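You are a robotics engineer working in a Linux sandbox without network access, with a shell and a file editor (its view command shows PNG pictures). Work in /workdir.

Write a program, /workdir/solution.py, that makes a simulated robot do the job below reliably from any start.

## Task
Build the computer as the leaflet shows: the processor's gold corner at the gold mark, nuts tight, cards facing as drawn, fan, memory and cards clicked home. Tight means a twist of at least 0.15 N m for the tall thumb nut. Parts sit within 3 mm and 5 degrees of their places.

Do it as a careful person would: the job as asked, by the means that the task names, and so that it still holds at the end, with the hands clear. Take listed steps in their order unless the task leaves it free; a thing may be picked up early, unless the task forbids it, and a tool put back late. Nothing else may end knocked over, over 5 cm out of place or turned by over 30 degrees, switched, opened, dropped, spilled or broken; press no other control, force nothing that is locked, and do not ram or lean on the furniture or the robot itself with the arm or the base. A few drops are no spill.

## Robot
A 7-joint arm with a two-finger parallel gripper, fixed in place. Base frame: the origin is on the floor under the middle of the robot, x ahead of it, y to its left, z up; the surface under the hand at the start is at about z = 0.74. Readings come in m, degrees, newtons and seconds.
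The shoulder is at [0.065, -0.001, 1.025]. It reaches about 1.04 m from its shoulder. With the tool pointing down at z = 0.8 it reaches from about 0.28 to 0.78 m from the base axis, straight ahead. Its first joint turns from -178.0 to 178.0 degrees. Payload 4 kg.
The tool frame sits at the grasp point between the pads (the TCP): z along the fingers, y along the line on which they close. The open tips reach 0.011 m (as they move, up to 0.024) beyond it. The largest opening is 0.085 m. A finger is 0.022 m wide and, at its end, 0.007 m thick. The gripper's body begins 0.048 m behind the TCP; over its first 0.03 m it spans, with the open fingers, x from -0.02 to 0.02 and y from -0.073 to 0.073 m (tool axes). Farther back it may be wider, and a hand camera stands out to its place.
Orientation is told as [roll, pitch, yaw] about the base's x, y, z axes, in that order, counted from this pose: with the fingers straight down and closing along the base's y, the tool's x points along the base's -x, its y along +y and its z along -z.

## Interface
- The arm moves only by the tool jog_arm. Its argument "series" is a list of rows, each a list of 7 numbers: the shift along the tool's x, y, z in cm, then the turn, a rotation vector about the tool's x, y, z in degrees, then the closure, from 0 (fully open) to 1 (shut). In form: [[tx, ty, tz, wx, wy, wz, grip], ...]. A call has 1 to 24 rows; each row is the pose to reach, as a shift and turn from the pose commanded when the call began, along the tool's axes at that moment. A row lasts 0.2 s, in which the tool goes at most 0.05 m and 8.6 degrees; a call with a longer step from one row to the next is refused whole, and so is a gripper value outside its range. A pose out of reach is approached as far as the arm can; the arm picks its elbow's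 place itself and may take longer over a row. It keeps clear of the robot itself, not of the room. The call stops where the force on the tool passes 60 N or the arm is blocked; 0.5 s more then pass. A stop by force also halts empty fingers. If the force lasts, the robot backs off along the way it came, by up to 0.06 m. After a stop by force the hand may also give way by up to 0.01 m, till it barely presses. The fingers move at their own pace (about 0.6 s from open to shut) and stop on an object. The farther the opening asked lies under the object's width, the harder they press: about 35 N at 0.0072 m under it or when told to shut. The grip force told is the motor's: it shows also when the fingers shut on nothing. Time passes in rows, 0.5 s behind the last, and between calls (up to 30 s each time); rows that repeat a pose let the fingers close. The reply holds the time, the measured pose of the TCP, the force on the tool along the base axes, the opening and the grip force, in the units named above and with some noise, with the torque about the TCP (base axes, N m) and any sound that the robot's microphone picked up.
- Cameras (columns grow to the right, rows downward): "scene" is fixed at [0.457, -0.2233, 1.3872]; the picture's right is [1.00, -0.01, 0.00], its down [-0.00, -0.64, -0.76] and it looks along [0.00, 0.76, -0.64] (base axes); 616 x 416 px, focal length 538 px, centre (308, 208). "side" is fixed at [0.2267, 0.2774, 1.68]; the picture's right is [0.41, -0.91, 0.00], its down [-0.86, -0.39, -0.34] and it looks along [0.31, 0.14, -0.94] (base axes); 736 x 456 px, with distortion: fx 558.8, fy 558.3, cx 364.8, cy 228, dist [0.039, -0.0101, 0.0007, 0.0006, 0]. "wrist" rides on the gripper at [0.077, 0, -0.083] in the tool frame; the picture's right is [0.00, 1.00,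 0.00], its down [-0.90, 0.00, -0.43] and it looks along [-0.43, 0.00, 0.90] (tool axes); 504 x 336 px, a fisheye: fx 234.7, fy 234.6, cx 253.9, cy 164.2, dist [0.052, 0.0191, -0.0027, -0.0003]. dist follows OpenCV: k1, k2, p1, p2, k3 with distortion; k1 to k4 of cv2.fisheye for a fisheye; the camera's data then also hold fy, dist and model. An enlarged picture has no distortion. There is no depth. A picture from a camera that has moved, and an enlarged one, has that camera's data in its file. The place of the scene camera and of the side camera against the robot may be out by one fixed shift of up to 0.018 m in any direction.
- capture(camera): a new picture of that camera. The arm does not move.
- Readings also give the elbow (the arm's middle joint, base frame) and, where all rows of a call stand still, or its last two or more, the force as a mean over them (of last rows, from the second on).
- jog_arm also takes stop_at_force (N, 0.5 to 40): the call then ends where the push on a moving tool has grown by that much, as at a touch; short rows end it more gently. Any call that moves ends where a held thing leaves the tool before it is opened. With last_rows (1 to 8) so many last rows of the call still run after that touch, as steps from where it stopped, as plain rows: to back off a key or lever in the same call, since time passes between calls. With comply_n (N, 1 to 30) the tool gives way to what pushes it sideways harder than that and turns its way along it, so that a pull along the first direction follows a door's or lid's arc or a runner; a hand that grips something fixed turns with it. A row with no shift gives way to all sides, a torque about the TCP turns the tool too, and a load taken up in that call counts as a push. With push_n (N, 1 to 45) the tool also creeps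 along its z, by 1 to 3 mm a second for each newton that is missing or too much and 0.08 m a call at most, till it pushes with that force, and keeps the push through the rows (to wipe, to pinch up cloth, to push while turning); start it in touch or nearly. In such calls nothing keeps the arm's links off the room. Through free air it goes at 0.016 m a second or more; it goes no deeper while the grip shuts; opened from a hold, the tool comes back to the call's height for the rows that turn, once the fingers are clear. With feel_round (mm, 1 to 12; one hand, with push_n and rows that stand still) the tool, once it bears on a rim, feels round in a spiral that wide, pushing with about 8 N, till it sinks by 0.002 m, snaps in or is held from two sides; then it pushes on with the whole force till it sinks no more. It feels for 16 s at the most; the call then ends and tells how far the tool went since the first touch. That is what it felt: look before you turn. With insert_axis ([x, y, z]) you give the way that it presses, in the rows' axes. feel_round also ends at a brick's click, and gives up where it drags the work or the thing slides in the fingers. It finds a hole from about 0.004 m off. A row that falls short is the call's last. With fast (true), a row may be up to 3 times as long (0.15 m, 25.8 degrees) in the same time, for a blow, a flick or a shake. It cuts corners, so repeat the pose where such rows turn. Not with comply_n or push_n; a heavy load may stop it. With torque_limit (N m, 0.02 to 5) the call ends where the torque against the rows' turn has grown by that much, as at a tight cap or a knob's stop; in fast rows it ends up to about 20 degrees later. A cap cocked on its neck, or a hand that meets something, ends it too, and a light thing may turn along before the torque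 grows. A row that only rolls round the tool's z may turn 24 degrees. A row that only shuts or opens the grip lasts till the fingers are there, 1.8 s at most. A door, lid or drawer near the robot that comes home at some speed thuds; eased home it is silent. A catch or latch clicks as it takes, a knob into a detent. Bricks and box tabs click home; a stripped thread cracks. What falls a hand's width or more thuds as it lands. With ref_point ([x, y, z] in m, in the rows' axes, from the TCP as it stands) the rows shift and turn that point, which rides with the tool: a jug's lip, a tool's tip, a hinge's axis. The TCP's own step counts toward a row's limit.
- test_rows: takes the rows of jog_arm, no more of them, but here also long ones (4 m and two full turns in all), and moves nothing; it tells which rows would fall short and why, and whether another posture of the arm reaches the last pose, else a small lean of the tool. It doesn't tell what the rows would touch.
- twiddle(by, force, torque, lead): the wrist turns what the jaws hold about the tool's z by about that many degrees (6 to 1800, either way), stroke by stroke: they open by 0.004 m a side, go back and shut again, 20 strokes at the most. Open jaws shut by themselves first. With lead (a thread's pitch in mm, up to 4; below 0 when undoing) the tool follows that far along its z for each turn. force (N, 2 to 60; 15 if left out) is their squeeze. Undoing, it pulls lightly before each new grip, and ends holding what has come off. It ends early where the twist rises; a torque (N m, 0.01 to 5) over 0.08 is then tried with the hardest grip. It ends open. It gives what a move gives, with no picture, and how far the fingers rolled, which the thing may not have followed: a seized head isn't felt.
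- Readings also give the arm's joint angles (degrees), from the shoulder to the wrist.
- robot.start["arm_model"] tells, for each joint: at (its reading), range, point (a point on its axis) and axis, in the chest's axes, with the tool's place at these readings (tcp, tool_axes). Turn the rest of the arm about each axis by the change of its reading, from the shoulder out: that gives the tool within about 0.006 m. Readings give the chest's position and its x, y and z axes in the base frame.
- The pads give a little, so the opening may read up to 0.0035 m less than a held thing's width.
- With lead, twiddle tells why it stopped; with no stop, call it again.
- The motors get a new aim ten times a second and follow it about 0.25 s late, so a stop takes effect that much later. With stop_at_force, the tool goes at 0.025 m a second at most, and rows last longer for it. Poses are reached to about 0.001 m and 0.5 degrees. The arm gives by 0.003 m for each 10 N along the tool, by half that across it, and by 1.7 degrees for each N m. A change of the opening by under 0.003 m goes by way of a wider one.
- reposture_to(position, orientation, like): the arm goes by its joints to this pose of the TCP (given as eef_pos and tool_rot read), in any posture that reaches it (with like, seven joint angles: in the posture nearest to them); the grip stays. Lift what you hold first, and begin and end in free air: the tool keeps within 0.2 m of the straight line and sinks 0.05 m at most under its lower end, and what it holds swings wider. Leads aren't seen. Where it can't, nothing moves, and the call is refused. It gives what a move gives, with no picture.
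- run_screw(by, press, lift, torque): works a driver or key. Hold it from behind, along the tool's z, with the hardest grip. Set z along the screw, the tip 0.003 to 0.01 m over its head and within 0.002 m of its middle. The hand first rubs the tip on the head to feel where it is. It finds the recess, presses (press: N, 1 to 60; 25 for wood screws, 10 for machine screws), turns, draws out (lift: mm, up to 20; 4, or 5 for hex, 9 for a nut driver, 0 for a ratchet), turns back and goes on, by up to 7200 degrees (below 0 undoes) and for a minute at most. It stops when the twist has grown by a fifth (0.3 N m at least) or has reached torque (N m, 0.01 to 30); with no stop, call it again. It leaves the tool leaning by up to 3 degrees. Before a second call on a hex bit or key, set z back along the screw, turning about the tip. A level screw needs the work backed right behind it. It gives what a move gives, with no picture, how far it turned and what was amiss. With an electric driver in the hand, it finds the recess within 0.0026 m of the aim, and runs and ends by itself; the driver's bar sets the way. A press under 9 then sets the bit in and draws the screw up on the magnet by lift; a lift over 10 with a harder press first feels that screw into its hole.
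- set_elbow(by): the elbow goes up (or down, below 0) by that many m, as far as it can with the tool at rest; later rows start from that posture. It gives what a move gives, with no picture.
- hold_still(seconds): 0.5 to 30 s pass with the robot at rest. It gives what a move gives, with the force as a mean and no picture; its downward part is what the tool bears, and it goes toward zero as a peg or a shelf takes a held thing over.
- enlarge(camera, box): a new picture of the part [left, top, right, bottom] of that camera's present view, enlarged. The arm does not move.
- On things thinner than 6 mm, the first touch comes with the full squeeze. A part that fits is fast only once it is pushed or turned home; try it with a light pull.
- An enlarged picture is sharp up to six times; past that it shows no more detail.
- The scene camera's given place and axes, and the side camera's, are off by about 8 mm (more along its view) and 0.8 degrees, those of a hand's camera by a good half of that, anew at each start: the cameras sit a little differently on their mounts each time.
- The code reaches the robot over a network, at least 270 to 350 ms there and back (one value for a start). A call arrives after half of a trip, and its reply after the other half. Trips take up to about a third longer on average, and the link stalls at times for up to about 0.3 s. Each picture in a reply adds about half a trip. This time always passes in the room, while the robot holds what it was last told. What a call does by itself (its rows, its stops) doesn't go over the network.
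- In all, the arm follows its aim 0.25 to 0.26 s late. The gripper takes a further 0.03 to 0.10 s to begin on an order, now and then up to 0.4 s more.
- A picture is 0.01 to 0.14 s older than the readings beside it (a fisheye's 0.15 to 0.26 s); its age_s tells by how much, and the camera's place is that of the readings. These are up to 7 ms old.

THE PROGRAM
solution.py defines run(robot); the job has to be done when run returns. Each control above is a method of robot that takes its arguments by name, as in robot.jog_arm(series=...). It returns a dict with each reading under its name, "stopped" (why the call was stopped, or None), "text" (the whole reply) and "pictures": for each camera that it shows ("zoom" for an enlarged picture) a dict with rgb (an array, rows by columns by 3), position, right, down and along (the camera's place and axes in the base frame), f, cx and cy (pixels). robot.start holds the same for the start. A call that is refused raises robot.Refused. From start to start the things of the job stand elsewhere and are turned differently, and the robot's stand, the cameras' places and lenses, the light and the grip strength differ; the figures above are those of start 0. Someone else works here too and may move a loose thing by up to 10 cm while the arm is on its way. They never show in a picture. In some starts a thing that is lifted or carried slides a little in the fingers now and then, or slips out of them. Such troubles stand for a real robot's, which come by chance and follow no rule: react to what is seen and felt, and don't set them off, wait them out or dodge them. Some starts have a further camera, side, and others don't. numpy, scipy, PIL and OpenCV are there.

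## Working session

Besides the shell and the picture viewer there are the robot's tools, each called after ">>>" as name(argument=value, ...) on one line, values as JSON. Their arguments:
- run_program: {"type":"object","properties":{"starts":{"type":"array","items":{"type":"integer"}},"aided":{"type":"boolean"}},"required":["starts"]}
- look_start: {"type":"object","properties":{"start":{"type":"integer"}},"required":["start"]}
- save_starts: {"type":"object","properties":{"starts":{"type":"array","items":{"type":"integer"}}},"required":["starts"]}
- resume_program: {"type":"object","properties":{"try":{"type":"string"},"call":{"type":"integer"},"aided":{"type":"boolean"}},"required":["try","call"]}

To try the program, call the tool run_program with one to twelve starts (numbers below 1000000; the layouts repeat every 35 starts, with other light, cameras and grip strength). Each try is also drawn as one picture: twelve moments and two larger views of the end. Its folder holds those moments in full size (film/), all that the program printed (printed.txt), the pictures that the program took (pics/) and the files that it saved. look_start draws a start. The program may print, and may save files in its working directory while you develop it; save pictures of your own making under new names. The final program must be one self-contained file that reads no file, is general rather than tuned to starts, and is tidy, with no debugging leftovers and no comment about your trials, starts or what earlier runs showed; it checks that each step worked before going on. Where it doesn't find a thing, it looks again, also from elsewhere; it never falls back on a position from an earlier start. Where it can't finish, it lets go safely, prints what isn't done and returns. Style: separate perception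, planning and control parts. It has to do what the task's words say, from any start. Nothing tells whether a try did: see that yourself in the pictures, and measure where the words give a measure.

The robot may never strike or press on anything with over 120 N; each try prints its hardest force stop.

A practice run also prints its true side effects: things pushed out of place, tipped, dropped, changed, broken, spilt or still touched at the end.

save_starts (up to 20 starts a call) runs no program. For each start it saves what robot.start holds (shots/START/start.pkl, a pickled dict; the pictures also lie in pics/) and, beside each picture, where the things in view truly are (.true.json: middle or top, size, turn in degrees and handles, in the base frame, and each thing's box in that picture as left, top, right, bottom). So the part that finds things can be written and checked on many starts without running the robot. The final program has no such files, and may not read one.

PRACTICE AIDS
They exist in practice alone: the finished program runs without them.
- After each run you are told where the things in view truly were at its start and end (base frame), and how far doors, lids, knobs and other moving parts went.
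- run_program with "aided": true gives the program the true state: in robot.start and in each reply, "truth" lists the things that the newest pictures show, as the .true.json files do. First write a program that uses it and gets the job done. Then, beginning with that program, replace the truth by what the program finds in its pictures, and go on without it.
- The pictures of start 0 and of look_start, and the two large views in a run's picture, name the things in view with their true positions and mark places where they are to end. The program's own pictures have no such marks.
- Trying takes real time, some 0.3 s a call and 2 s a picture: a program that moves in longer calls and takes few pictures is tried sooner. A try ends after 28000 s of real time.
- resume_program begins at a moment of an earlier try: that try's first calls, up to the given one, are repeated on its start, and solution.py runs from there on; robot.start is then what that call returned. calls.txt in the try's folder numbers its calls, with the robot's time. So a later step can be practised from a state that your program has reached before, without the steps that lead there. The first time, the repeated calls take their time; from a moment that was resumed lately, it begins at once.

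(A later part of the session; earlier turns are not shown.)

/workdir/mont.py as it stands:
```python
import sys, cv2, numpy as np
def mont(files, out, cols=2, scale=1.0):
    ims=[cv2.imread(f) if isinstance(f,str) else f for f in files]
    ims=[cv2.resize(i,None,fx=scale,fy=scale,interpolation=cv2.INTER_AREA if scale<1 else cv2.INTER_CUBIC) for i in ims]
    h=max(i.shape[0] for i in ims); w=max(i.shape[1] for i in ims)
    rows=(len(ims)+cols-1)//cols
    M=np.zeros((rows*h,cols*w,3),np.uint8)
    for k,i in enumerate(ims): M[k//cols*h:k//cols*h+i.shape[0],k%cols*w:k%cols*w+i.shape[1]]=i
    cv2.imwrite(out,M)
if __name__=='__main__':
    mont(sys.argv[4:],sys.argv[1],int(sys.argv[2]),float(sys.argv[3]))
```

```bash
cd /workdir; cat src/e2_grips.py src/f_arm.py
```

```text
from e_plan import *
#>>

# Where the fingers take a part: the point between the pads, the turns of the closing line about z,
# the width there, how much wider the fingers come, and how far their tips go beyond the point.
PINCHES = {
    PROCESSOR: ((0, 0, -2.5), range(0, 360, 90), 37.5, 14, 2.5),
    SINK: ((0, 0, 15), range(0, 360, 90), 54.9, 17, 10),
    NUT: ((0, 0, -5.9), range(0, 360, 30), 22.2, 13, 7),
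    FAN: ((0, 0, -5.5), range(0, 360, 90), 50.1, 13, 5.5),
    MEMORY: ((0, 0, -10), (0, 180), 6, 7, 10),
    BLUE: ((0, 0, -13), (0, 180), 8.1, 8, 13),
    RED: ((-6, -5.35, -15), (0, 180), 12.5, 8, 15),
    PURPLE: ((0, -2, -12), (0, 180), 5.7, 7, 12),
    YELLOW: ((-12, -2, -12), (0, 180), 5.7, 7, 11)}
# Ways to take less of the part: sideways and back along the fingers, with what that costs.
YIELDS = ((0, 0, 0), (0, 2, 4), (4, 0, 6), (-4, 0, 6), (4, 2, 10), (-4, 2, 10), (0, 4, 14), (5, 4, 18), (-5, 4, 18), (0, 6.5, 25), (5, 6.5, 28), (-5, 6.5, 28))


@dataclass
class Transfer:
    """How a part is taken, and where it goes."""
    part: Part
    held: np.ndarray  # the part's pose in the tool's frame
    width: float
    opening: float
    goal: np.ndarray


class Bench:
    """Where the board and the parts are, and what the hand can do among them."""

    def __init__(self, reach, board):
        self.reach, self.board, self.parts = reach, board, []

    def obstacles(self, place, but):
        """Solids and edge points of what stands near the place."""
        things = [(self.board, BOARD), (self.board, FITTINGS), (self.board @ BEHIND_MAT, LEAFLET),
                  *((part.pose, part.shape) for part in self.parts
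                    if part is not but and np.linalg.norm(part.middle - place) < 200)]
        return [(inv(pose), shape.solids) for pose, shape in things], np.concatenate(
            [apply(pose, shape.points[::3]) for pose, shape in things])

    def room(self, tool, opening, obstacles):
        """The least distance between the hand and the obstacles or the table."""
        bodies, points = obstacles
        hand, points = hand_solids(opening, camera=True), apply(inv(tool), points)
        corners = apply(tool, np.concatenate([solid.corners for solid in hand]))
        return min(corners[:, 2].min() - self.board[2, 3] - TABLE_TOP,
                   *(solid.distance(points).min() for solid in hand),
                   *(solid.distance(apply(back, corners)).min() for back, solids in bodies for solid in solids))

    def headroom(self, tools, opening, load):
        """How high the tool has to be for the hand and its load to pass over everything at these poses."""
        cell, corner = 4, np.array([-600, -400])
        relief = np.full((200, 300), TABLE_TOP, 'f4')
        for pose, shape in ((self.board, BOARD), (self.board, FITTINGS), *((p.pose, p.shape) for p in self.parts)):
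            for solid in shape.solids:
                points, layer = apply(inv(self.board) @ pose, solid.corners), np.full_like(relief, TABLE_TOP)
                hull = cv2.convexHull(((points[:, :2] - corner) / cell).round().astype('i4'))
                relief = np.maximum(relief, cv2.fillConvexPoly(layer, hull, points[:, 2].max()))
        relief = cv2.dilate(relief, np.ones((7, 7)))
        cloud = np.concatenate([*(solid.lattice(12) for solid in hand_solids(opening, camera=True)),
                                *(apply(load.held, solid.lattice(12)) for solid in load.part.kind.shape.solids)])
        heights = []
        for tool in tools:
            points = apply(inv(self.board) @ tool, cloud)
            column, row = np.clip((points[:, :2] - corner) / cell, 0, (299, 199)).round().astype(int).T
            heights.append(tool[2, 3] + (np.maximum(relief[row, column] + 12, 50) - points[:, 2]).max())
        return max(heights)

    def can_work_at(self, tool, slack=0.):
        """Whether the arm gets to the pose and can rise from it; slack is a lean that would do no harm."""
        return all(self.reach.allows(shift(*(-5.4 * slack * self.reach.outward(tool[:3, 3]))) @ raised(tool, height))
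                   for height in (0, 35))

    def transfer(self, part, goals, in_line=False):
        """The easiest way to bring the part to one of the goals, given with their costs, or None.

        in_line asks for a grip with the fingers along the part's axis.
        """
        centre, turns, width, spare, bite = PINCHES[part.kind]
        leans = (0,) if in_line else range(-180, 180, 5) if part.kind is NUT else range(-35, 36, 5)
        stances = [shift(*centre) @ turn('z', angle) @ turn('y', lean) @ FLIP @ shift(z=bite - tip_depth(width))
                   for angle in turns for lean in leans]

        def strain(tool):
            lean = 180 - tilt_of(tool)
            return lean + lean ** 2 / 50 + 40 * abs(tool[2, 1]) + 1000 * (lean > 76 or abs(tool[2, 1]) > .3)

        stances = [s for s in stances if strain(part.pose @ s) < 130 and self.can_work_at(part.pose @ s)]
        options = sorted((cost + strain(part.pose @ s) + strain(goal @ s), i, k)
                         for i, s in enumerate(stances) for k, (goal, cost) in enumerate(goals) if strain(goal @ s) < 1000)
        itself = [(inv(part.pose), part.shape.solids)], apply(part.pose, part.shape.points[::3])
        here, theres = self.obstacles(part.middle, part), {}

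        @cache
        def room_here(i, aside, back):
            tool = part.pose @ stances[i] @ shift(aside, 0, -back)
            if self.room(tool, width + spare, itself) < .5:
                return -1
            return min(self.room(tool, opening, here) for opening in (width, width + spare))

        best, checks = (np.inf, None), 0
        for cost, i, k in options:
            goal = goals[k][0]
            if cost >= best[0] or checks > 1500:
                break
            if not self.can_work_at(goal @ stances[i], slack=2):
                continue
            cost += .03 * (abs(self.reach.roll(part.pose @ stances[i])) + abs(self.reach.roll(goal @ stances[i])))
            for aside, back, extra in YIELDS:
                if cost + extra >= best[0] or room_here(i, aside, back) < .8:
                    continue
                stance, checks = stances[i] @ shift(aside, 0, -back), checks + 1
                if k not in theres:
                    theres[k] = self.obstacles(goal[:3, 3], part)
                room = min(room_here(i, aside, back), self.room(raised(goal @ stance, 2.5), width + 5, theres[k]))
                if room >= .8 and cost + extra + 2 * max(0, 8 - room) < best[0]:
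                    best = cost + extra + 2 * max(0, 8 - room), Transfer(part, inv(stance), width, width + spare, goal)
        return best[1]

    def to_seat(self, part, seat):
        """The transfer of a part into its seat, or None."""
        turns = {NUT: range(0, 360, 30), FAN: range(0, 360, 90), SINK: (0, 180)}.get(part.kind, (0,))
        return self.transfer(part, [(seat @ turn('z', angle), 0) for angle in turns], in_line=part.kind is NUT)

    def to_spot(self, part, spots):
        """The transfer of a part to one of the free spots, from where it is easier to take, or None.

        It is stood upright if the hand can turn it that far. If not, it is laid with its foot away from the robot.
        """
        def handiness(spot):
            crowd = min([np.linalg.norm((other.middle - spot)[:2]) - other.kind.shape.radius
                         for other in self.parts if other is not part] + [60])
            return abs(np.linalg.norm((spot - self.reach.shoulder)[:2]) - 520) / 10 + 60 - crowd

        def resting(spot, axes):
            pose = axes @ shift(*-part.kind.shape.middle)
            return shift(*spot) @ raised(pose, -apply(pose, part.kind.shape.corners)[:, 2].min())

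        goals = []
        for spot in sorted(spots, key=handiness)[:3]:
            goals += [(resting(spot, turn('z', yaw)), 0) for yaw in range(0, 360, 30)]
            away = np.degrees(np.arctan2(*self.reach.outward(spot)[1::-1])) - 90
            goals += [(resting(spot, turn('z', away + yaw) @ turn('x', tilt)), 250 + abs(yaw) / 5 + tilt - 90)
                      for yaw in range(-120, 121, 40) for tilt in (90, 100, 110) if tilt_of(part.pose) > 45 and part.kind is NUT]
        return self.transfer(part, goals)
from e_plan import *
#>>

# ----------------------------------------------------------------- control

class Arm:
    """Moves the tool along poses given in the base frame."""

    def __init__(self, robot):
        self.robot = robot
        self.reach = Reach(robot.start)
        self._read(robot.start)
        self.aim, self.doubt = self.pose, 1.
        self.closure = float(np.clip(1 - self.opening / WIDEST, 0, 1))

    def _read(self, reply):
        self.reply, self.joints = reply, np.array(reply['joint angles'])
        axes = Rotation.from_euler('xyz', reply['tool_rot'], degrees=True).as_matrix()
        self.pose = frame(1000 * np.array(reply['eef_pos']), axes) @ FLIP
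        self.opening, self.squeeze = 1000 * reply['opening'], reply['gripper_force']
        self.force = np.array(reply.get('mean force', reply['force']))

    def command(self, name, **arguments):
        """Runs one of the robot's own routines; returns why it stopped, if it did."""
        self._read(getattr(self.robot, name)(**arguments))
        self.aim, self.doubt = self.pose, 1.
        return self.reply['stopped']

    def jog(self, poses, opening=None, at_rest=True, **options):
        """One call with a row for each pose; returns why it stopped, if it did.

        Rows count from the commanded pose, which the robot doesn't tell. The aim is an
        estimate of it, drawn towards the measured pose whenever the arm is at rest.
        """
        if opening is not None:
            self.closure = float(np.clip(1 - opening / WIDEST, 0, 1))
        rows = [[*(step[:3] / 10).tolist(), *step[3:].tolist(), self.closure]
                for step in (gap(self.aim, pose) for pose in poses)]
        self._read(self.robot.jog_arm(series=rows, **options))
        off = gap(poses[-1], self.pose)
        self.doubt += .02 + ((10 * np.linalg.norm(rows[-1][:3]) + 3 * np.linalg.norm(rows[-1][3:6])) / 100) ** 2
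        if self.reply['stopped'] or 'push_n' in options or at_rest and abs(off).max() > 3:
            self.aim, self.doubt = self.pose, 1.
        elif at_rest and np.linalg.norm(self.force) < 6:
            share = self.doubt / (self.doubt + 1)
            self.aim, self.doubt = poses[-1] @ nudge(share * off), share
        else:
            self.aim = poses[-1]
        return self.reply['stopped']

    def follow(self, goals, opening=None, step=40., **options):
        """Goes through the goals on straight lines; returns why it stopped, if it did."""
        poses, at, roll = [], self.aim, self.joints[6]
        for goal in goals:
            line, roll = self.reach.line(at, goal, roll, step)
            poses, at = poses + line, goal
        poses += [at] * (2 if step > 10 else 1 if step > 2 else 0)
        while poses:
            count = min(24, len(poses))
            while np.linalg.norm(gap(self.aim, poses[count - 1])[3:]) > 165:
                count -= 1
            stopped = self.jog(poses[:count], opening, count == len(poses), **options)
            if stopped:
                return stopped
            poses = poses[count:]
        return None

    def move(self, *goals, opening=None, step=40., **options):
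        """Like follow, where the way should be free."""
        stopped = self.follow(goals, opening, step, **options)
        if stopped:
            raise Setback(f'the arm stopped on its way ({stopped[:90]})')

    def grip(self, opening):
        self.jog([self.aim], opening)

    def straighten(self):
        """Brings the elbow up over the line from the shoulder to the hand."""
        if self.joints[1] < 0 or abs(self.joints[2]) > 40:
            goal = self.reach.tidy(self.pose)
            self.command('reposture_to', position=(goal[:3, 3] / 1000).tolist(),
                         orientation=Rotation.from_matrix((goal @ FLIP)[:3, :3]).as_euler('xyz', degrees=True).tolist(),
                         like=[self.reach.azimuth(goal), 25., 0., 80., 0., 75., self.reach.roll(goal)])
```

```bash
cd /workdir; cat src/g_job.py
```

```text
from d2_parts import *
from e2_grips import *
from f_arm import *
#>>

CLEAR = 95.  # nothing on the mat stands this high
TWIST, PITCH = .25, .8
# For each kind: the height over its seat from which it is eased in, the height below which
# it has caught its socket, studs or slot, and the push that clicks it home.
SEATING = {PROCESSOR: (8, 3, 0), SINK: (15, 4, 0), NUT: (13, 6.4, 0), FAN: (10, 2, 28), MEMORY: (11, 2, 33),
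           **{kind: (11, 2, 28) for kind in (BLUE, RED, PURPLE, YELLOW)}}


class Scout:
    """Takes the hand's camera round the bench and keeps the bench up to date."""

    def __init__(self, robot, arm):
        self.robot, self.arm, self.eye = robot, arm, Eye(robot, arm)
        self.bench = Bench(arm.reach, None)

    @property
    def level(self):
        return self.bench.board[2, 3]

    def view(self, target, radius, distance, roll, slant=0., aside=0., but=None):
        tool = viewpoint(self.arm.reach, self.eye.mount, target, distance, roll, self.level + CLEAR - 10, slant, aside)
        self.arm.move(tool, opening=WIDEST)
        return self.look(target, radius, but)

    def look(self, target, radius, but=None):
        return self.eye.look(target, radius, [part for part in self.bench.parts if part.seated and part is not but])

    def wide_views(self, places):
        return [self.view(apply(self.bench.board, [x, y, 10]), 165, 340, 0, -8) for x, y in places]

    def close_views(self, part):
        rolls = (-45, 45) if self.arm.joints[6] < 0 else (45, -45)
        return [self.view(part.middle, part.shape.radius + 18, 180, roll, but=part) for roll in rolls]

    def find_board(self):
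        """Spots the board from afar, then measures it and the camera's mounting from close by."""
        bench, table = self.bench, (0, 0, 750)
        pictures = [self.robot.capture(camera='scene')['pictures']['scene']]
        _, bench.board = spot_board(View(pictures[0]), table, 750, range(-180, 180, 4), 4)
        self.arm.straighten()
        views = [self.view(apply(bench.board, [0, 0, SLOT_TOP]), 170, 300, 130)]
        _, bench.board = spot_board(views[0], bench.board[:3, 3], 70, yaw_of(bench.board) + np.arange(-8, 9, 2), 3)
        views += [self.view(apply(bench.board, [0, 0, SLOT_TOP]), 125, *stand) for stand in (
            (230, 100, 10, 100), (190, 60, -25, 0), (230, 0, 10, -100),
            (150, -40, 0, 0), (230, -85, -20, 100), (190, -125, 15, -60))]
        bench.board, self.eye.correction = calibrate(views, bench.board)
        return inv(bench.board) @ gold_corner(views, bench.board @ raised(SOCKET, BOARD_TOP), 25, 31)

    def track_board(self, view):
        """Follows the small shifts that pushing gives the board."""
        bench = self.bench
        board, _, support = adjust([view], BOARD, bench.board, (1, 1, 0, 0, 0, .05), reaches=(8, 5, 3, 2))
        note('board', gap(bench.board, board)[[0, 1, 5]], support)  #dev
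        if support > .6:
            for part in bench.parts:
                if part.seated:
                    part.pose = board @ inv(bench.board) @ part.pose
            bench.board = board

    def survey(self, wanted):
        """Looks over the whole mat and around it for the parts that are still loose."""
        bench = self.bench
        views = self.wide_views([(-270, 70), (-270, -120), (0, -150), (220, -120), (220, 60), (0, 0)])
        bench.parts = [part for part in bench.parts if part.seated]
        for kind in (MEMORY, RED, BLUE, YELLOW, PURPLE, FAN, PROCESSOR, SINK, NUT):
            if wanted.count(kind):
                bench.parts += [part for part in self.sight(views, kind, wanted.count(kind)) if part.merit > SURE]
        note('survey', [(p.kind.name[:3], *apply(inv(bench.board), p.middle).round().astype(int).tolist(), round(p.merit, 2)) for p in bench.parts if not p.seated])  #dev

    def sight(self, views, kind, count):
        """Parts of this kind in the views that the bench doesn't know of, standing or fallen, best first."""
        bench = self.bench
        found = find_parts(views, kind, bench.board, count, bench.parts)
        sure = [part for part in found if part.merit > SURE]
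        if len(sure) < count:
            found += find_parts(views, kind, bench.board, count - len(sure), bench.parts + sure, fallen=True)
        return sorted(found, key=lambda part: -part.merit)

    def measure(self, part):
        """Measures a loose part from close by. Returns whether it is there."""
        kind, board, views = part.kind, self.bench.board, self.close_views(part)
        floors = floors_at(board, kind, part.middle)
        seen = recognise(views, kind, part.middle, floors, 16, 2)
        if seen.merit < .7:
            seen = max(seen, recognise(views, kind, part.middle, floors, 16, 2, fallen=True), key=lambda p: p.merit)
        note('measure', kind.name, seen.merit, seen.middle - part.middle, tilt_of(seen.pose))  #dev
        if seen.merit < (.62 if tilt_of(seen.pose) < 45 else .45):
            return False
        part.pose, part.shape, part.merit = seen.pose, seen.shape, seen.merit
        if tilt_of(part.pose) < 45:
            if kind is PROCESSOR:
                part.pose = gold_corner(views, part.pose, 11, 17)
            elif kind is SINK:
                part.pose = along_fins(views, part.pose)
            elif kind.symmetry == 180 and abs(wrap(yaw_of(inv(board) @ part.pose) - 90 * (kind is MEMORY))) > 90:
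                part.pose = part.pose @ turn('z', 180)
        return True

    def find(self, kind):
        """The nearest loose part of this kind, freshly measured. Looks again where it has gone."""
        bench = self.bench
        loose = [part for part in bench.parts if part.kind is kind and not part.seated]
        places = []
        if loose:
            part = min(loose, key=lambda part: apart(part.pose, bench.board))
            if self.measure(part):
                return part
            bench.parts.remove(part)
            places = [[apply(inv(bench.board), part.middle)[:2]]]
        places += [[(-270, 70), (-270, -120), (0, -150), (220, -120), (220, 60), (0, 0)],
                   [(-380, 100), (-380, -90), (-150, -20), (100, -60), (330, -90), (330, 90)]]
        for round_ in places:
            for part in self.sight(self.wide_views(round_), kind, 1)[:3]:
                if self.measure(part):
                    bench.parts.append(part)
                    return part
        raise Setback(f'the {kind.name} is nowhere to be seen')

    def offset(self, part):
        """How far a part that should be in its seat is from it, or None if it doesn't show there."""
        seen = refine(self.close_views(part), part.kind, part.shape, part.pose, free_tilt=True)
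        note('inspect', part.kind.name, gap(part.pose, seen.pose), seen.merit)  #dev
        return gap(part.pose, seen.pose) if seen.merit > .4 else None


class Hand:
    """Takes, carries and fits parts."""

    def __init__(self, arm, scout):
        self.arm, self.scout, self.bench = arm, scout, scout.bench
        self.load = None  # the transfer under way
        self.first_fit = None

    def lift(self, height):
        """Rises straight up to this height of the tool, gently at first."""
        arm = self.arm
        rise = height - arm.aim[2, 3]
        if rise > 1:
            arm.move(raised(arm.aim, min(20, rise)), step=4)
        if rise > 21:
            arm.move(arm.reach.drawn_in(raised(arm.aim, height - arm.aim[2, 3])), step=20)

    def clear_height(self, tool):
        """The height at which the empty hand, turned like this, is over everything."""
        return tool[2, 3] + self.scout.level + CLEAR - lowest(tool, self.arm.opening)

    def rise(self):
        self.lift(self.clear_height(self.arm.aim))

    def travel(self, tool, opening=None):
        """Comes down to the pose from above. A load is carried low."""
        arm = self.arm
        if self.load:
            way, _ = arm.reach.line(arm.aim, tool, arm.joints[6], 10)
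            height = self.bench.headroom([arm.aim, *way], arm.opening, self.load)
            self.lift(height)
        else:
            height = self.clear_height(tool)
            self.rise()
        arm.move(arm.reach.drawn_in(raised(tool, max(0., height - tool[2, 3]))), opening=opening, step=25 if self.load else 40)
        arm.move(arm.reach.leaned(tool), step=5, stop_at_force=8)

    def slip(self, view):
        """Where the load shows in the fingers, against where it should be, about the pads."""
        load = self.load
        pads, pose = view.tool @ shift(z=tip_depth(load.width) - 6), view.tool @ load.held
        shape = load.part.kind.shape
        fits = [adjust([view], shape, pads @ nudge([0, 0, out, 0, swing, 0]) @ inv(pads) @ pose, (1, .1, 1, .05, 1, .05), about=pads)
                for out, swing in ((0, 0),)]
        seen, _, support = max(fits, key=lambda fit: match_score([view], shape, fit[0], 1)[0])
        note('slip', gap(pads, seen @ inv(pose) @ pads), support)  #dev
        return inv(view.tool) @ seen

    def take(self, transfer):
        arm, part = self.arm, transfer.part
        tool = part.pose @ inv(transfer.held)
        way_up = unit(UP - tool[2, 1] * tool[:3, 1])
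        top = apply(part.pose, part.shape.corners)[:, 2].max()
        self.travel(shift(*(way_up * (top + 10 - lowest(tool, transfer.width)))) @ tool, transfer.opening)
        view = self.scout.look(part.middle, part.shape.radius + 12)
        seen, _, support = adjust([view], part.shape, part.pose, (1, 1, 0, 0, 0, 1), about=shift(*part.middle))
        note('hover', gap(part.pose, seen), support, match_score([view], part.shape, seen, 2))  #dev
        if support < .4 or apart(seen, part.pose) > 2.5:
            raise Setback(f'the {part.kind.name} has moved')
        arm.follow([tool], step=2, stop_at_force=5)
        off = gap(tool, arm.pose)
        if abs(off[:3]).max() > 2.5:
            raise Setback(f'the fingers met something over the {part.kind.name}')
        arm.grip(0)
        note('grip', off, gap(tool, arm.pose), arm.opening, arm.squeeze, arm.force)  #dev
        if abs(arm.opening - transfer.width) > 3:
            arm.grip(transfer.opening)
            raise Setback(f'the fingers did not close on the {part.kind.name}')
        transfer.held = inv(nudge(gap(tool, arm.pose) * [1, 0, 1, 0, 1, 0])) @ transfer.held
        self.load = transfer
        self.first_fit = self.slip(self.scout.look(part.middle, part.shape.radius + 12))
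        self.bench.parts.remove(part)

    def let_go(self, pose, seated):
        """Opens the fingers on the load, which is then at this pose."""
        load, self.load = self.load, None
        self.arm.grip(load.opening)
        load.part.pose, load.part.shape, load.part.seated = pose, load.part.kind.body or load.part.kind.shape, seated
        self.bench.parts.append(load.part)
        self.rise()

    def put_down(self):
        """Sets the load down at its goal by touch."""
        tool = self.load.goal @ inv(self.load.held)
        self.travel(raised(tool, 12))
        if not self.arm.follow([raised(tool, -4)], step=.6, stop_at_force=3):
            note('no touch')  #dev
        note('put', gap(self.load.goal, self.arm.pose @ self.load.held), self.arm.force)  #dev
        self.let_go(self.arm.pose @ self.load.held, False)

    def push(self, force, rows, **options):
        """Presses straight down."""
        self.arm.jog([self.arm.aim] * rows, push_n=force, insert_axis=(-self.arm.aim[2, :3]).tolist(), **options)

    def insert(self):
        """Eases the load into its seat and, if it clicks home, pushes it there. Returns the seat."""
        arm, load, kind = self.arm, self.load, self.load.part.kind
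        hover, caught, force = SEATING[kind]
        seat = inv(self.bench.board) @ load.goal

        def tool_at(height):
            pose = raised(self.bench.board @ seat, height)
            return arm.reach.leaned(pose @ inv(load.held), apply(pose, [0, 0, -kind.height]))

        def height():
            return (arm.pose @ load.held)[2, 3] - (self.bench.board @ seat)[2, 3]

        self.travel(tool_at(hover + 12))
        for attempt in range(3):
            load.part.pose = arm.pose @ load.held
            view = self.scout.look(load.part.middle, kind.shape.radius + 12)
            fit = self.slip(view)
            slid = gap(self.first_fit, fit)
            if kind is SINK or np.linalg.norm(slid[:3]) > 2.5 or np.linalg.norm(slid[3:]) > 3:
                note('SLID', slid)  #dev
                load.held = self.first_fit = fit
            arm.move(tool_at(hover), step=3, stop_at_force=6)
            self.scout.track_board(self.scout.eye.look(apply(load.goal, [0, 0, -kind.height]), 90, [
                load.part, *(part for part in self.bench.parts if part.seated)]))
            arm.move(tool_at(hover - 1.5), step=.5)
            arm.follow([tool_at(-2)], step=.5, stop_at_force=4)
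            note('touch', gap(self.bench.board @ seat, arm.pose @ load.held), arm.force, arm.reply['stopped'])  #dev
            if force:
                arm.follow([tool_at(-14)], step=1, stop_at_force=force)
                note('push', gap(self.bench.board @ seat, arm.pose @ load.held), arm.force, arm.reply.get('heard'), arm.reply['stopped'])  #dev
            if height() > caught:
                self.push(force or 8, 4, feel_round=3)
                note('feel', gap(self.bench.board @ seat, arm.pose @ load.held), arm.force, arm.reply['text'])  #dev
            if height() < caught:
                return self.bench.board @ seat
            arm.move(tool_at(hover), step=2)
        raise Setback(f'the {kind.name} does not go into its place')

    def tighten(self, seat):
        """Runs the nut that the fingers hold down its stud until it is tight."""
        arm = self.arm
        for _ in range(6):
            stopped = arm.command('twiddle', by=1080, force=15, torque=TWIST, lead=PITCH)
            note('twiddle', gap(seat, arm.pose @ self.load.held)[:3], tilt_of(arm.pose), arm.reply['fingers rolled'], stopped)  #dev
            if stopped and 'torque asked for' in stopped:
                return
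            if stopped:
                break
            arm.move(arm.reach.leaned(arm.reach.facing(np.r_[seat[:2, 3], arm.pose[2, 3]], arm.joints[6])), step=2)
        raise Setback('the nut does not come tight')


# ----------------------------------------------------------------- the job

def card_seats(kind, colour):
    return [(kind, shift(x, y, SLOT_TOP + kind.height) @ turn('z', 90 * (width > length)) @ shift(-kind.tongue))
            for x, y, length, width in SLOTS[colour][0]]


def leaflet_steps(mark):
    """The parts in the leaflet's order, each with its seat on the board."""
    memory = sorted(card_seats(MEMORY, 'white'), key=lambda step: (step[1][0, 3] > 0, abs(step[1][0, 3])))
    return [(PROCESSOR, raised(mark, 26.5 - BOARD_TOP)), (SINK, raised(SOCKET, 29.5)),
            *((NUT, raised(STUDS[k], 72.2)) for k in (0, 2, 1, 3)), (FAN, raised(SOCKET, 68.5)), *memory,
            *card_seats(RED, 'red'), *card_seats(BLUE, 'blue'),
            *card_seats(YELLOW, 'yellow'), *card_seats(PURPLE, 'purple')]


def install(scout, hand, kind, seat):
    bench = scout.bench
    part = scout.find(kind)
    for _ in range(4):
        transfer = bench.to_seat(part, bench.board @ seat)
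        if transfer:
            break
        spots = free_spots(scout.wide_views([(-170, -90)]), bench.board)
        transfer = bench.to_spot(part, spots)
        note('regrasp', len(spots), transfer and (180 - tilt_of(part.pose @ inv(transfer.held)), 180 - tilt_of(transfer.goal @ inv(transfer.held)), apply(inv(bench.board), transfer.goal[:3, 3])))  #dev
        if not transfer:
            raise Setback(f'there is no way to take the {kind.name}')
        hand.take(transfer)
        hand.put_down()
        part = scout.find(kind)
    else:
        raise Setback(f'the {kind.name} does not come to stand handily')
    hand.take(transfer)
    pose = hand.insert()
    if kind is NUT:
        hand.tighten(pose)
    hand.let_go(pose, True)
    scout.offset(part)


def run(robot):
    robot = watch(robot)  #dev
    arm = Arm(robot)
    scout = Scout(robot, arm)
    hand = Hand(arm, scout)
    WATCH.update(scout=scout, hand=hand, arm=arm)  #dev
    steps = leaflet_steps(scout.find_board())
    scout.survey([kind for kind, _ in steps])
    steps = steps[:WATCH.get('steps')]  #dev
    for kind, seat in steps:
        for attempt in range(3):
            try:
                note('==', kind.name)  #dev
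                install(scout, hand, kind, seat)
                break
            except Setback as setback:
                print(f'{kind.name}: {setback}')
                note('SETBACK', setback)  #dev
                if hand.load and 'left the tool' in str(setback):
                    where = apply(arm.pose @ hand.load.held, kind.shape.middle) * [1, 1, 0] + [0, 0, scout.level + 20]
                    note('DROP', kind.name, apply(inv(scout.bench.board), apply(arm.pose @ hand.load.held, kind.shape.middle)), arm.opening)
                    hand.load = None
                    hand.rise()
                    for stand in ((260, -70, 10), (230, -20, -25), (230, 30, 10), (230, 80, -25)):
                        scout.view(where, 110, *stand)
                    note('DROPVIEWS')
                    break
                if hand.load:
                    hand.let_go(arm.pose @ hand.load.held, False)
                hand.rise()
    scout.wide_views([(0, 0)])  #dev
    WATCH['save']()  #dev
```

```bash
cd /workdir; cat dev/hooks.py dev/sh.py dev/drops.py exp/scan.py; ls runs | wc -l; du -sh runs; df -h . | tail -1; nproc; free -g
```

```text
# ---- development hooks
import pickle as _pk, time as _tm, os as _os
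WATCH = {}
_LOG = open('log.txt', 'w', buffering=1)
np.set_printoptions(precision=1, suppress=True, linewidth=250)
def _fmt(x):
    if isinstance(x, (float, np.floating)): return f'{x:.2f}'
    if isinstance(x, str): return x.replace('\n', '; ')[:600]
    return str(x)
def note(*a):
    print(f"[{WATCH.get('n', 0)} {WATCH.get('t', 0):.0f}s]", *map(_fmt, a), file=_LOG)
def watch(robot):
    _os.makedirs('shots', exist_ok=True)
    class W:
        start = robot.start
        def __getattr__(s, k):
            def call(**kw):
                r = getattr(robot, k)(**kw); WATCH['n'] = WATCH.get('n', 0) + 1; WATCH['t'] = r.get('time_s', WATCH.get('t', 0))
                if r.get('heard'): note('  heard', r['heard'])
                if r.get('stopped') and 'as much as was asked' not in r['stopped']: note('  stopped', k, r['stopped'])
                if k == 'enlarge' and 'scout' in WATCH:
                    h, sc = WATCH['hand'], WATCH['scout']; L = h.load
                    _pk.dump(dict(pic=r['pictures']['zoom'], HE=sc.eye.correction, mount=sc.eye.mount, opening=WATCH['arm'].opening, board=sc.bench.board, truth=r.get('truth'),
                                  load=L and (L.part.kind.name, L.held, L.width), parts=[(p.kind.name, p.pose, p.seated, p.shape is not p.kind.shape) for p in sc.bench.parts]), open(f"shots/{WATCH['n']}.pkl", 'wb'))
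                    if L and r.get('truth'):
                        T = WATCH['arm'].pose; m = apply(T @ L.held, L.part.kind.shape.middle)
                        t = min(r['truth'], key=lambda t: np.linalg.norm(1000 * np.array(t['centre']) - m))
                        note('  truth', t['name'][:6], T[:3, :3].T @ (1000 * np.array(t['centre']) - m), 'tilt', t['tilt'])
                return r
            return call
    WATCH['save'] = lambda: print('time', WATCH['t'], 'calls', WATCH['n'], 'cpu', round(_tm.process_time()))
    return W()
START = int(_os.getcwd().split('start')[-1].split('_')[0]) if 'start' in _os.getcwd() else -1
def begin(robot):
    robot = watch(robot); arm = Arm(robot); scout = Scout(robot, arm); hand = Hand(arm, scout)
    WATCH.update(scout=scout, hand=hand, arm=arm)
    return robot, arm, scout, hand
import sys,time,pickle,glob,re,os; sys.path[:0]=['/workdir','/workdir/src','/workdir/dev']
from g_job import *
import g_job,lay
from mont import mont
np.set_printoptions(precision=2,suppress=True,linewidth=200)
KINDS={k.name:k for k in PINCHES}
def shot(run,n):
    S=pickle.load(open(f'/workdir/runs/{run}/shots/{n}.pkl','rb')); v=View(S['pic']); v.pose=v.told@S['HE']; v.tool=v.told@inv(S['mount']); v.screens=[(v.tool,hand_solids(S['opening']))]; v.S=S; v.n=n; return v
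def ids(run): return sorted(int(os.path.basename(f)[:-4]) for f in glob.glob(f'/workdir/runs/{run}/shots/*.pkl'))
def draw(v,shape=None,T=None,sc=1.,col=(0,255,255),im=None):
    if im is None: im=cv2.resize(v.rgb[...,::-1],None,fx=sc,fy=sc,interpolation=cv2.INTER_CUBIC)
    if shape is not None:
      for u in v.edges(shape,T)[1]:
        u=(u+.5)*sc-.5; cv2.circle(im,(int(u[0]*16),int(u[1]*16)),10,col,-1,cv2.LINE_AA,4)
    return im
import d1_board,d2_parts,e2_grips
def _note(*a): print(*a)
for _m in (g_job,d1_board,d2_parts,e2_grips): _m.note=_note
from sh import *
def drops(pattern='025_*'):
    out=[]
    for f in sorted(glob.glob(f'/workdir/runs/{pattern}/log.txt')):
        run=f.split('/')[-2]
        for m in re.finditer(r'\] DROP (.*?) \| ([\d ]+) \| (\S+) (\S+) (\S+) \|',open(f).read()):
            out.append((run,KINDS[m[1]],[int(x) for x in m[2].split()],np.array([float(x) for x in m.groups()[2:]])))
    return out
def truth_of(v,c): return min(v.S['truth'],key=lambda t:np.linalg.norm(1000*np.array(t['centre'])-c))
if __name__=='__main__':
    D=drops(); D.sort(key=lambda d:d[1].name); ims=[]
    for run,k,ns,c in D:
        v=shot(run,ns[3]); t=truth_of(v,c); im=cv2.resize(v.rgb[...,::-1],(220,220),interpolation=cv2.INTER_AREA)
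        cv2.putText(im,f"{len(ims)} t{t['tilt']} z{c[2]-751:.0f}",(3,14),0,.5,(0,0,255),2); ims.append(im)
    mont(ims[:35],'/workdir/v/a.png',7,1); mont(ims[35:],'/workdir/v/b.png',7,1); print(len(D))
import random
def tail(arm): t = arm.reply['text']; return t[t.find('1.0]]', t.find('chest axes')) + 5:] + ' | ' + str(arm.reply['stopped'])
def run(robot):
    robot, arm, scout, hand = begin(robot)
    steps = leaflet_steps(scout.find_board()); bench = scout.bench
    scout.survey([k for k, _ in steps])
    def scan(tag, goal, offs, hover, low=-2):
        held, out = hand.load.held, []
        for dx, dy in offs:
            at = lambda h: raised(goal @ shift(dx, dy), h) @ inv(held)
            arm.move(at(hover), step=2); arm.jog([arm.aim] * 2)
            arm.follow([at(low)], step=.5, stop_at_force=3)
            g = gap(goal, arm.pose @ held); out.append('(%.1f %.1f: %.1f)' % tuple(g[:3]))
            arm.move(raised(arm.aim, hover - g[2]), step=2)
        note(tag, ' '.join(out))
    Y = [(0, y) for y in (0, .5, 1, 1.5, 2, 2.6, -.5, -1, -1.5, -2, -2.6)]; X = [(x, 0) for x in (1, 2, 3, 4, -1, -2, -3, -4)]
    def press(tag, goal, dy, force):
        at = lambda h: raised(goal @ shift(0, dy), h) @ inv(hand.load.held)
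        arm.move(at(8), step=2); arm.follow([at(-14)], step=1, stop_at_force=force)
        note(tag, dy, gap(goal, arm.pose @ hand.load.held), arm.force, arm.reply.get('heard'))
        heard = arm.reply.get('heard'); z = arm.pose[2, 3]
        arm.follow([raised(arm.aim, 4)], step=.3, stop_at_force=3); note('pull', arm.pose[2, 3] - z, arm.force, arm.reply['stopped'] and 'stopped')
        return heard
    if START in (0, 1, 2, 3):
        for kind in {0: (MEMORY, PURPLE), 1: (BLUE, YELLOW), 2: (RED, MEMORY), 3: (MEMORY, BLUE)}[START]:
            part = scout.find(kind); home = part.pose; seat = bench.board @ next(s for k, s in steps if k is kind)
            hand.take(bench.to_seat(part, seat)); hand.lift(arm.aim[2, 3] + 9); note('==', kind.name)
            scan('holder y', home, Y, 8.5); scan('holder x', home, X, 8.5)
            hand.travel(raised(seat, 10) @ inv(hand.load.held))
            scan('slot y', seat, Y, 8.5); scan('slot x', seat, X, 8.5)
            for dy in (2, 1.5, 1, .5, 0):
                if press('press', seat, dy, 28): break
            hand.let_go(seat, True); scout.offset(part)
    elif START in (4, 6):
        for kind, s in steps[:3] + steps[6:7]:
            part = scout.find(kind); seat = bench.board @ s; hand.take(bench.to_seat(part, seat)); seat = hand.load.goal; note('==', kind.name)
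            hover = SEATING[kind][0]; hand.travel(raised(seat, hover) @ inv(hand.load.held)); at = lambda dx, dy, h: raised(seat @ shift(dx, dy), h) @ inv(hand.load.held)
            scan('y', seat, Y, hover - 2, 2 if kind is FAN else -2); scan('x', seat, [(x, 0) for x in (1, 1.5, 2, 2.6, -1, -1.5, -2, -2.6)], hover - 2, 2 if kind is FAN else -2)
            if kind in (NUT, SINK):
                for dx in (3, 2, 0):
                    arm.move(at(dx, 0, hover - 2), step=2); arm.follow([at(dx, 0, -2)], step=.5, stop_at_force=3); g = gap(seat, arm.pose @ hand.load.held)
                    hand.push(8, 4, feel_round=4); note('feel', g[:3], gap(seat, arm.pose @ hand.load.held), arm.force, tail(arm))
                    p = arm.pose; arm.jog([arm.aim] * 3, at_rest=False); note(' still', gap(p, arm.pose)[:3], arm.force)
                    arm.jog([raised(p, k) for k in (3, 6, 9, 9, 9)], at_rest=False); note(' after', gap(raised(p, 9), arm.pose), arm.force); arm.aim = arm.pose
            arm.move(at(0, 0, hover - 2), step=2); arm.follow([at(0, 0, -2)], step=.5, stop_at_force=3); note('in', gap(seat, arm.pose @ hand.load.held))
            if kind is NUT:
                p = arm.pose
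                for d in (3, -3):
                    arm.follow([raised(p, .5) @ shift(0, d)], step=.3, stop_at_force=2.5); note('side', gap(p, arm.pose), arm.force, arm.reply['stopped'] and 'stopped'); arm.move(raised(p, .3), step=1)
                for f in (15, 25):
                    arm.command('twiddle', by=400, force=f, torque=TWIST, lead=PITCH); note('twiddle', gap(seat, arm.pose @ hand.load.held)[:3], arm.opening, tail(arm))
                arm.grip(0); z = arm.pose[2, 3]; arm.follow([raised(arm.aim, 4)], step=.3, stop_at_force=3); note('pull', arm.pose[2, 3] - z, arm.force, arm.reply['stopped'] and 'stopped')
            if kind is FAN: press('press', seat, 0, 25)
            hand.let_go(seat, True); scout.offset(part)
    else:
        rnd = random.Random(START)
        for n, (kind, s) in enumerate(steps):
            try:
                part = scout.find(kind); seat = bench.board @ s; tr = bench.to_seat(part, seat)
                if not tr: continue
                hand.take(tr)
                if rnd.random() > {PROCESSOR: .5, SINK: .2, NUT: .6, FAN: .5, MEMORY: .6}.get(kind, .85):
                    hand.let_go(hand.insert(), True); continue
                share = rnd.choice([0, rnd.uniform(0, .3), rnd.uniform(.2, 1), rnd.uniform(.5, 1)])
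                tool = raised(tr.goal @ inv(tr.held), 20); way, _ = arm.reach.line(arm.aim, tool, arm.joints[6], 10)
                h = bench.headroom([arm.aim, *way], arm.opening, tr) + rnd.uniform(0, 25); hand.lift(h)
                k = int(share * (len(way) - 1)); poses = [arm.reach.drawn_in(raised(p, h - p[2, 3])) for p in way[:k + 1]]
                arm.move(poses[max(0, k - 4)], step=25)
                arm.jog([arm.aim] + arm.reach.line(arm.aim, poses[-1], arm.joints[6], 12)[0] + [poses[-1]] * 4, tr.width + rnd.choice([3.5, 8]))
                where = apply(arm.pose @ tr.held, kind.shape.middle); hand.load = None; hand.rise(); where[2] = scout.level + 20
                scout.view(where, 150, 300, 0, -8)
                ts = [1000 * np.array(t['centre']) for t in arm.reply['truth'] if kind.name in t['name'] and not any(p.kind.shape is kind.shape and np.linalg.norm(p.middle - 1000 * np.array(t['centre'])) < 6 for p in bench.parts)]
                if not ts: note('LOST', kind.name); continue
                c = min(ts, key=lambda t: np.linalg.norm(t - where)); ns = []
                for roll in (-100, 0, 100):
                    scout.view(c + [rnd.uniform(-15, 15), rnd.uniform(-15, 15), 0], 100, 210, roll, -15); ns.append(WATCH['n']); scout.look(c, kind.shape.radius + 18); ns.append(WATCH['n'])
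                note('DROP', kind.name, '|', *ns, '|', *c.round(), '|', apply(inv(bench.board), where)[:2], apply(inv(bench.board), c))
                bench.parts.append(Part(Kind('junk', Shape([slab(0, 0, 30, 30, -8, 8)]), 0) if False else kind, shift(*c) @ turn('x', 90) @ shift(*-kind.shape.middle), kind.shape, seated=False)); bench.parts[-1].junk = True
                junk = bench.parts[-1]; junk.kind = Kind('junk', kind.shape, 0); JUNK.append(c)
            except Setback as e:
                note('SETBACK', kind.name, e)
                if hand.load: hand.let_go(arm.pose @ hand.load.held, False)
                hand.rise()
JUNK = []
77
5.4G	runs
/dev/vda        252G  6.9G   75G   9% /
2
               total        used        free      shared  buff/cache   available
Mem:               3           0           3           0           0           3
Swap:              0           0           0
```

```bash
cd /workdir; python dev/drops.py; grep -H -E "left the tool|SLID" runs/023_*/log.txt runs/025_*/log.txt | cut -c1-170 | head -50; cat dev/lay.py | head -30; cat mont.py
```

```text
57
runs/023_start105/log.txt:[44 87s] SLID [-0.  -0.3 -1.3  4.9 -0.  -0. ]
runs/023_start105/log.txt:[71 140s] SLID [-0.   0.1  0.1 -0.   0.   0. ]
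runs/023_start105/log.txt:[389 1477s] SLID [-1.   0.3  8.9 -0.  -2.   0.1]
runs/023_start105/log.txt:[448 1598s] SLID [-0.9  0.3 -2.6 -0.  -0.5  0. ]
runs/023_start108/log.txt:[72 167s] SLID [-0.   0.1  0.1  0.1  0.   0. ]
runs/023_start108/log.txt:[341 1443s] SLID [-1.8  0.1 -4.1  0.  -0.8  0. ]
runs/023_start108/log.txt:[371 1506s] SLID [-1.8  0.  -4.2  0.  -0.8  0. ]
runs/023_start108/log.txt:[401 1570s] SLID [-1.8  0.  -4.3  0.  -1.1  0. ]
runs/023_start108/log.txt:[461 1697s] SLID [-1.9  0.  -3.8  0.   0.1  0. ]
runs/023_start110/log.txt:[72 152s] SLID [-0.   0.1  0.3  0.5  0.   0. ]
runs/023_start110/log.txt:[251 742s]   stopped jog_arm stopped in row 7: the held thing left the tool; the commanded pose is now the measured one
runs/023_start110/log.txt:[251 742s] SETBACK the arm stopped on its way (stopped in row 7: the held thing left the tool; the commanded pose is now the measured one)
runs/023_start110/log.txt:[525 1355s] SLID [ 1.3  0.1 -4.3 -0.  -0.9 -0. ]
runs/023_start111/log.txt:[44 91s] SLID [ 0.   1.2  0.3  5.5 -0.  -0. ]
runs/023_start111/log.txt:[71 146s] SLID [-0.2  1.  -0.5 -0.7 -0.   0. ]
runs/023_start111/log.txt:[269 1224s] SLID [ -3.1   0.   -5.7   0.  -11.2  -0. ]
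runs/023_start111/log.txt:[299 1292s] SLID [ -2.8  -0.   -2.   -0.  -10.9   0. ]
runs/023_start111/log.txt:[329 1358s] SLID [-1.5 -0.1 -4.1  0.  -0.9 -0. ]
runs/023_start111/log.txt:[397 1514s] SLID [ 0.8  0.9 11.2 -0.1 -0.8  0.1]
runs/023_start111/log.txt:[457 1642s] SLID [-3.5  0.1  2.1 -0.  -7.8  0. ]
runs/023_start112/log.txt:[72 144s] SLID [-0.  0.  0. -0. -0.  0.]
runs/023_start112/log.txt:[199 744s]   stopped jog_arm stopped in row 5: the held thing left the tool; the commanded pose is now the measured one
runs/023_start112/log.txt:[199 744s] SETBACK the arm stopped on its way (stopped in row 5: the held thing left the tool; the commanded pose is now the measured one)
runs/023_start112/log.txt:[485 1501s] SLID [ 1.  -0.1 -3.6  0.1 -1.1  0. ]
runs/023_start113/log.txt:[71 149s] SLID [-0.  -0.   0.1 -0.1  0.  -0. ]
runs/023_start113/log.txt:[214 1023s]   stopped jog_arm stopped in row 8: the held thing left the tool; the commanded pose is now the measured one
runs/023_start113/log.txt:[214 1023s] SETBACK the arm stopped on its way (stopped in row 8: the held thing left the tool; the commanded pose is now the measured one)
runs/023_start113/log.txt:[334 1279s] SLID [  0.7   0.1 -10.    0.   -0.9   0. ]
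runs/023_start113/log.txt:[424 1470s] SLID [-1.7 -0.1 -3.4 -0.   0.1 -0. ]
runs/023_start113/log.txt:[452 1530s]   stopped jog_arm stopped in row 1: the held thing left the tool; the commanded pose is now the measured one
runs/023_start113/log.txt:[452 1530s] SETBACK the arm stopped on its way (stopped in row 1: the held thing left the tool; the commanded pose is now the measured one)
runs/023_start114/log.txt:[71 139s] SLID [ 0.1  0.2  0.3  0.2 -0.  -0. ]
runs/023_start114/log.txt:[343 1345s] SLID [-1.7  0.  -4.3  0.  -1.   0. ]
runs/023_start114/log.txt:[373 1410s] SLID [ 1.   0.5 11.2 -0.  -0.9  0.1]
runs/023_start114/log.txt:[403 1471s] SLID [-1.9  0.  -3.8  0.   0.3  0. ]
runs/023_start116/log.txt:[70 139s] SLID [-0.  -0.   0.2  0.  -0.  -0. ]
runs/023_start116/log.txt:[291 1242s] SLID [ -0.2  -0.1 -10.4  -0.   -0.7  -0. ]
runs/023_start116/log.txt:[320 1300s] SLID [-1.   0.1 -4.1  0.  -0.4  0. ]
runs/023_start116/log.txt:[350 1363s] SLID [-0.8 -0.1 -3.8  0.  -0.3 -0. ]
runs/023_start116/log.txt:[380 1423s] SLID [-2.9 -0.1 -8.2  0.  -0.8 -0. ]
runs/023_start116/log.txt:[455 1554s] SLID [ 0.8  0.   2.6  0.   0.4 -0. ]
runs/023_start118/log.txt:[71 140s] SLID [-0.1 -0.1 -1.  -2.   0.  -0. ]
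runs/023_start118/log.txt:[387 1470s] SLID [-2.   0.  -3.7  0.   0.1  0. ]
runs/023_start118/log.txt:[446 1592s] SLID [ 1.9 -0.1  2.5  0.   0.8  0. ]
runs/023_start129/log.txt:[72 146s] SLID [-0.1  1.  -0.3 -0.5  0.  -0. ]
runs/023_start129/log.txt:[724 1947s] SLID [ 1.9  0.1 -2.2  0.   7.2  0. ]
runs/023_start129/log.txt:[763 2036s]   stopped jog_arm stopped in row 1: the held thing left the tool; the commanded pose is now the measured one
runs/023_start129/log.txt:[763 2036s] SETBACK the arm stopped on its way (stopped in row 1: the held thing left the tool; the commanded pose is now the measured one)
runs/023_start134/log.txt:[43 90s] SLID [-0.1 -0.7 -2.4  3.4 -0.  -0. ]
runs/023_start134/log.txt:[70 143s] SLID [-0.  0.  0. -0.  0.  0.]
import json,glob,numpy as np
def things(i):
    T={}
    for f in sorted(glob.glob(f'/workdir/shots/{i}/pics/*.true.json')):
        for t in json.load(open(f))['things']: T[(t['name'],tuple(t['centre']))]=t
    return list(T.values())
if __name__=='__main__':
  for i in range(35):
    T=things(i); b=[t for t in T if t['name']=='main board'][0]; c=np.array(b['centre'][:2]); a=np.radians(b['yaw']); R=np.array([[np.cos(a),-np.sin(a)],[np.sin(a),np.cos(a)]])
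    r=lambda t: int(1000*np.hypot(t['centre'][0]-.062,t['centre'][1]))
    loc=lambda t: tuple((1000*R.T@(np.array(t['centre'][:2])-c)).round().astype(int).tolist())
    s=[t for t in T if t['name']=='heat sink']
    print(i,r(b),'sink',[(r(t),loc(t),t['tilt'],t['foot_top_z'][0]) for t in s],'nuts',[(r(t),*loc(t))+((t['tilt'],) if t['tilt'] else ()) for t in T if 'nut' in t['name']],'mem',max(r(t) for t in T if 'mem' in t['name']),'min',min(r(t) for t in T))
import sys, cv2, numpy as np
def mont(files, out, cols=2, scale=1.0):
    ims=[cv2.imread(f) if isinstance(f,str) else f for f in files]
    ims=[cv2.resize(i,None,fx=scale,fy=scale,interpolation=cv2.INTER_AREA if scale<1 else cv2.INTER_CUBIC) for i in ims]
    h=max(i.shape[0] for i in ims); w=max(i.shape[1] for i in ims)
    rows=(len(ims)+cols-1)//cols
    M=np.zeros((rows*h,cols*w,3),np.uint8)
    for k,i in enumerate(ims): M[k//cols*h:k//cols*h+i.shape[0],k%cols*w:k%cols*w+i.shape[1]]=i
    cv2.imwrite(out,M)
if __name__=='__main__':
    mont(sys.argv[4:],sys.argv[1],int(sys.argv[2]),float(sys.argv[3]))
```

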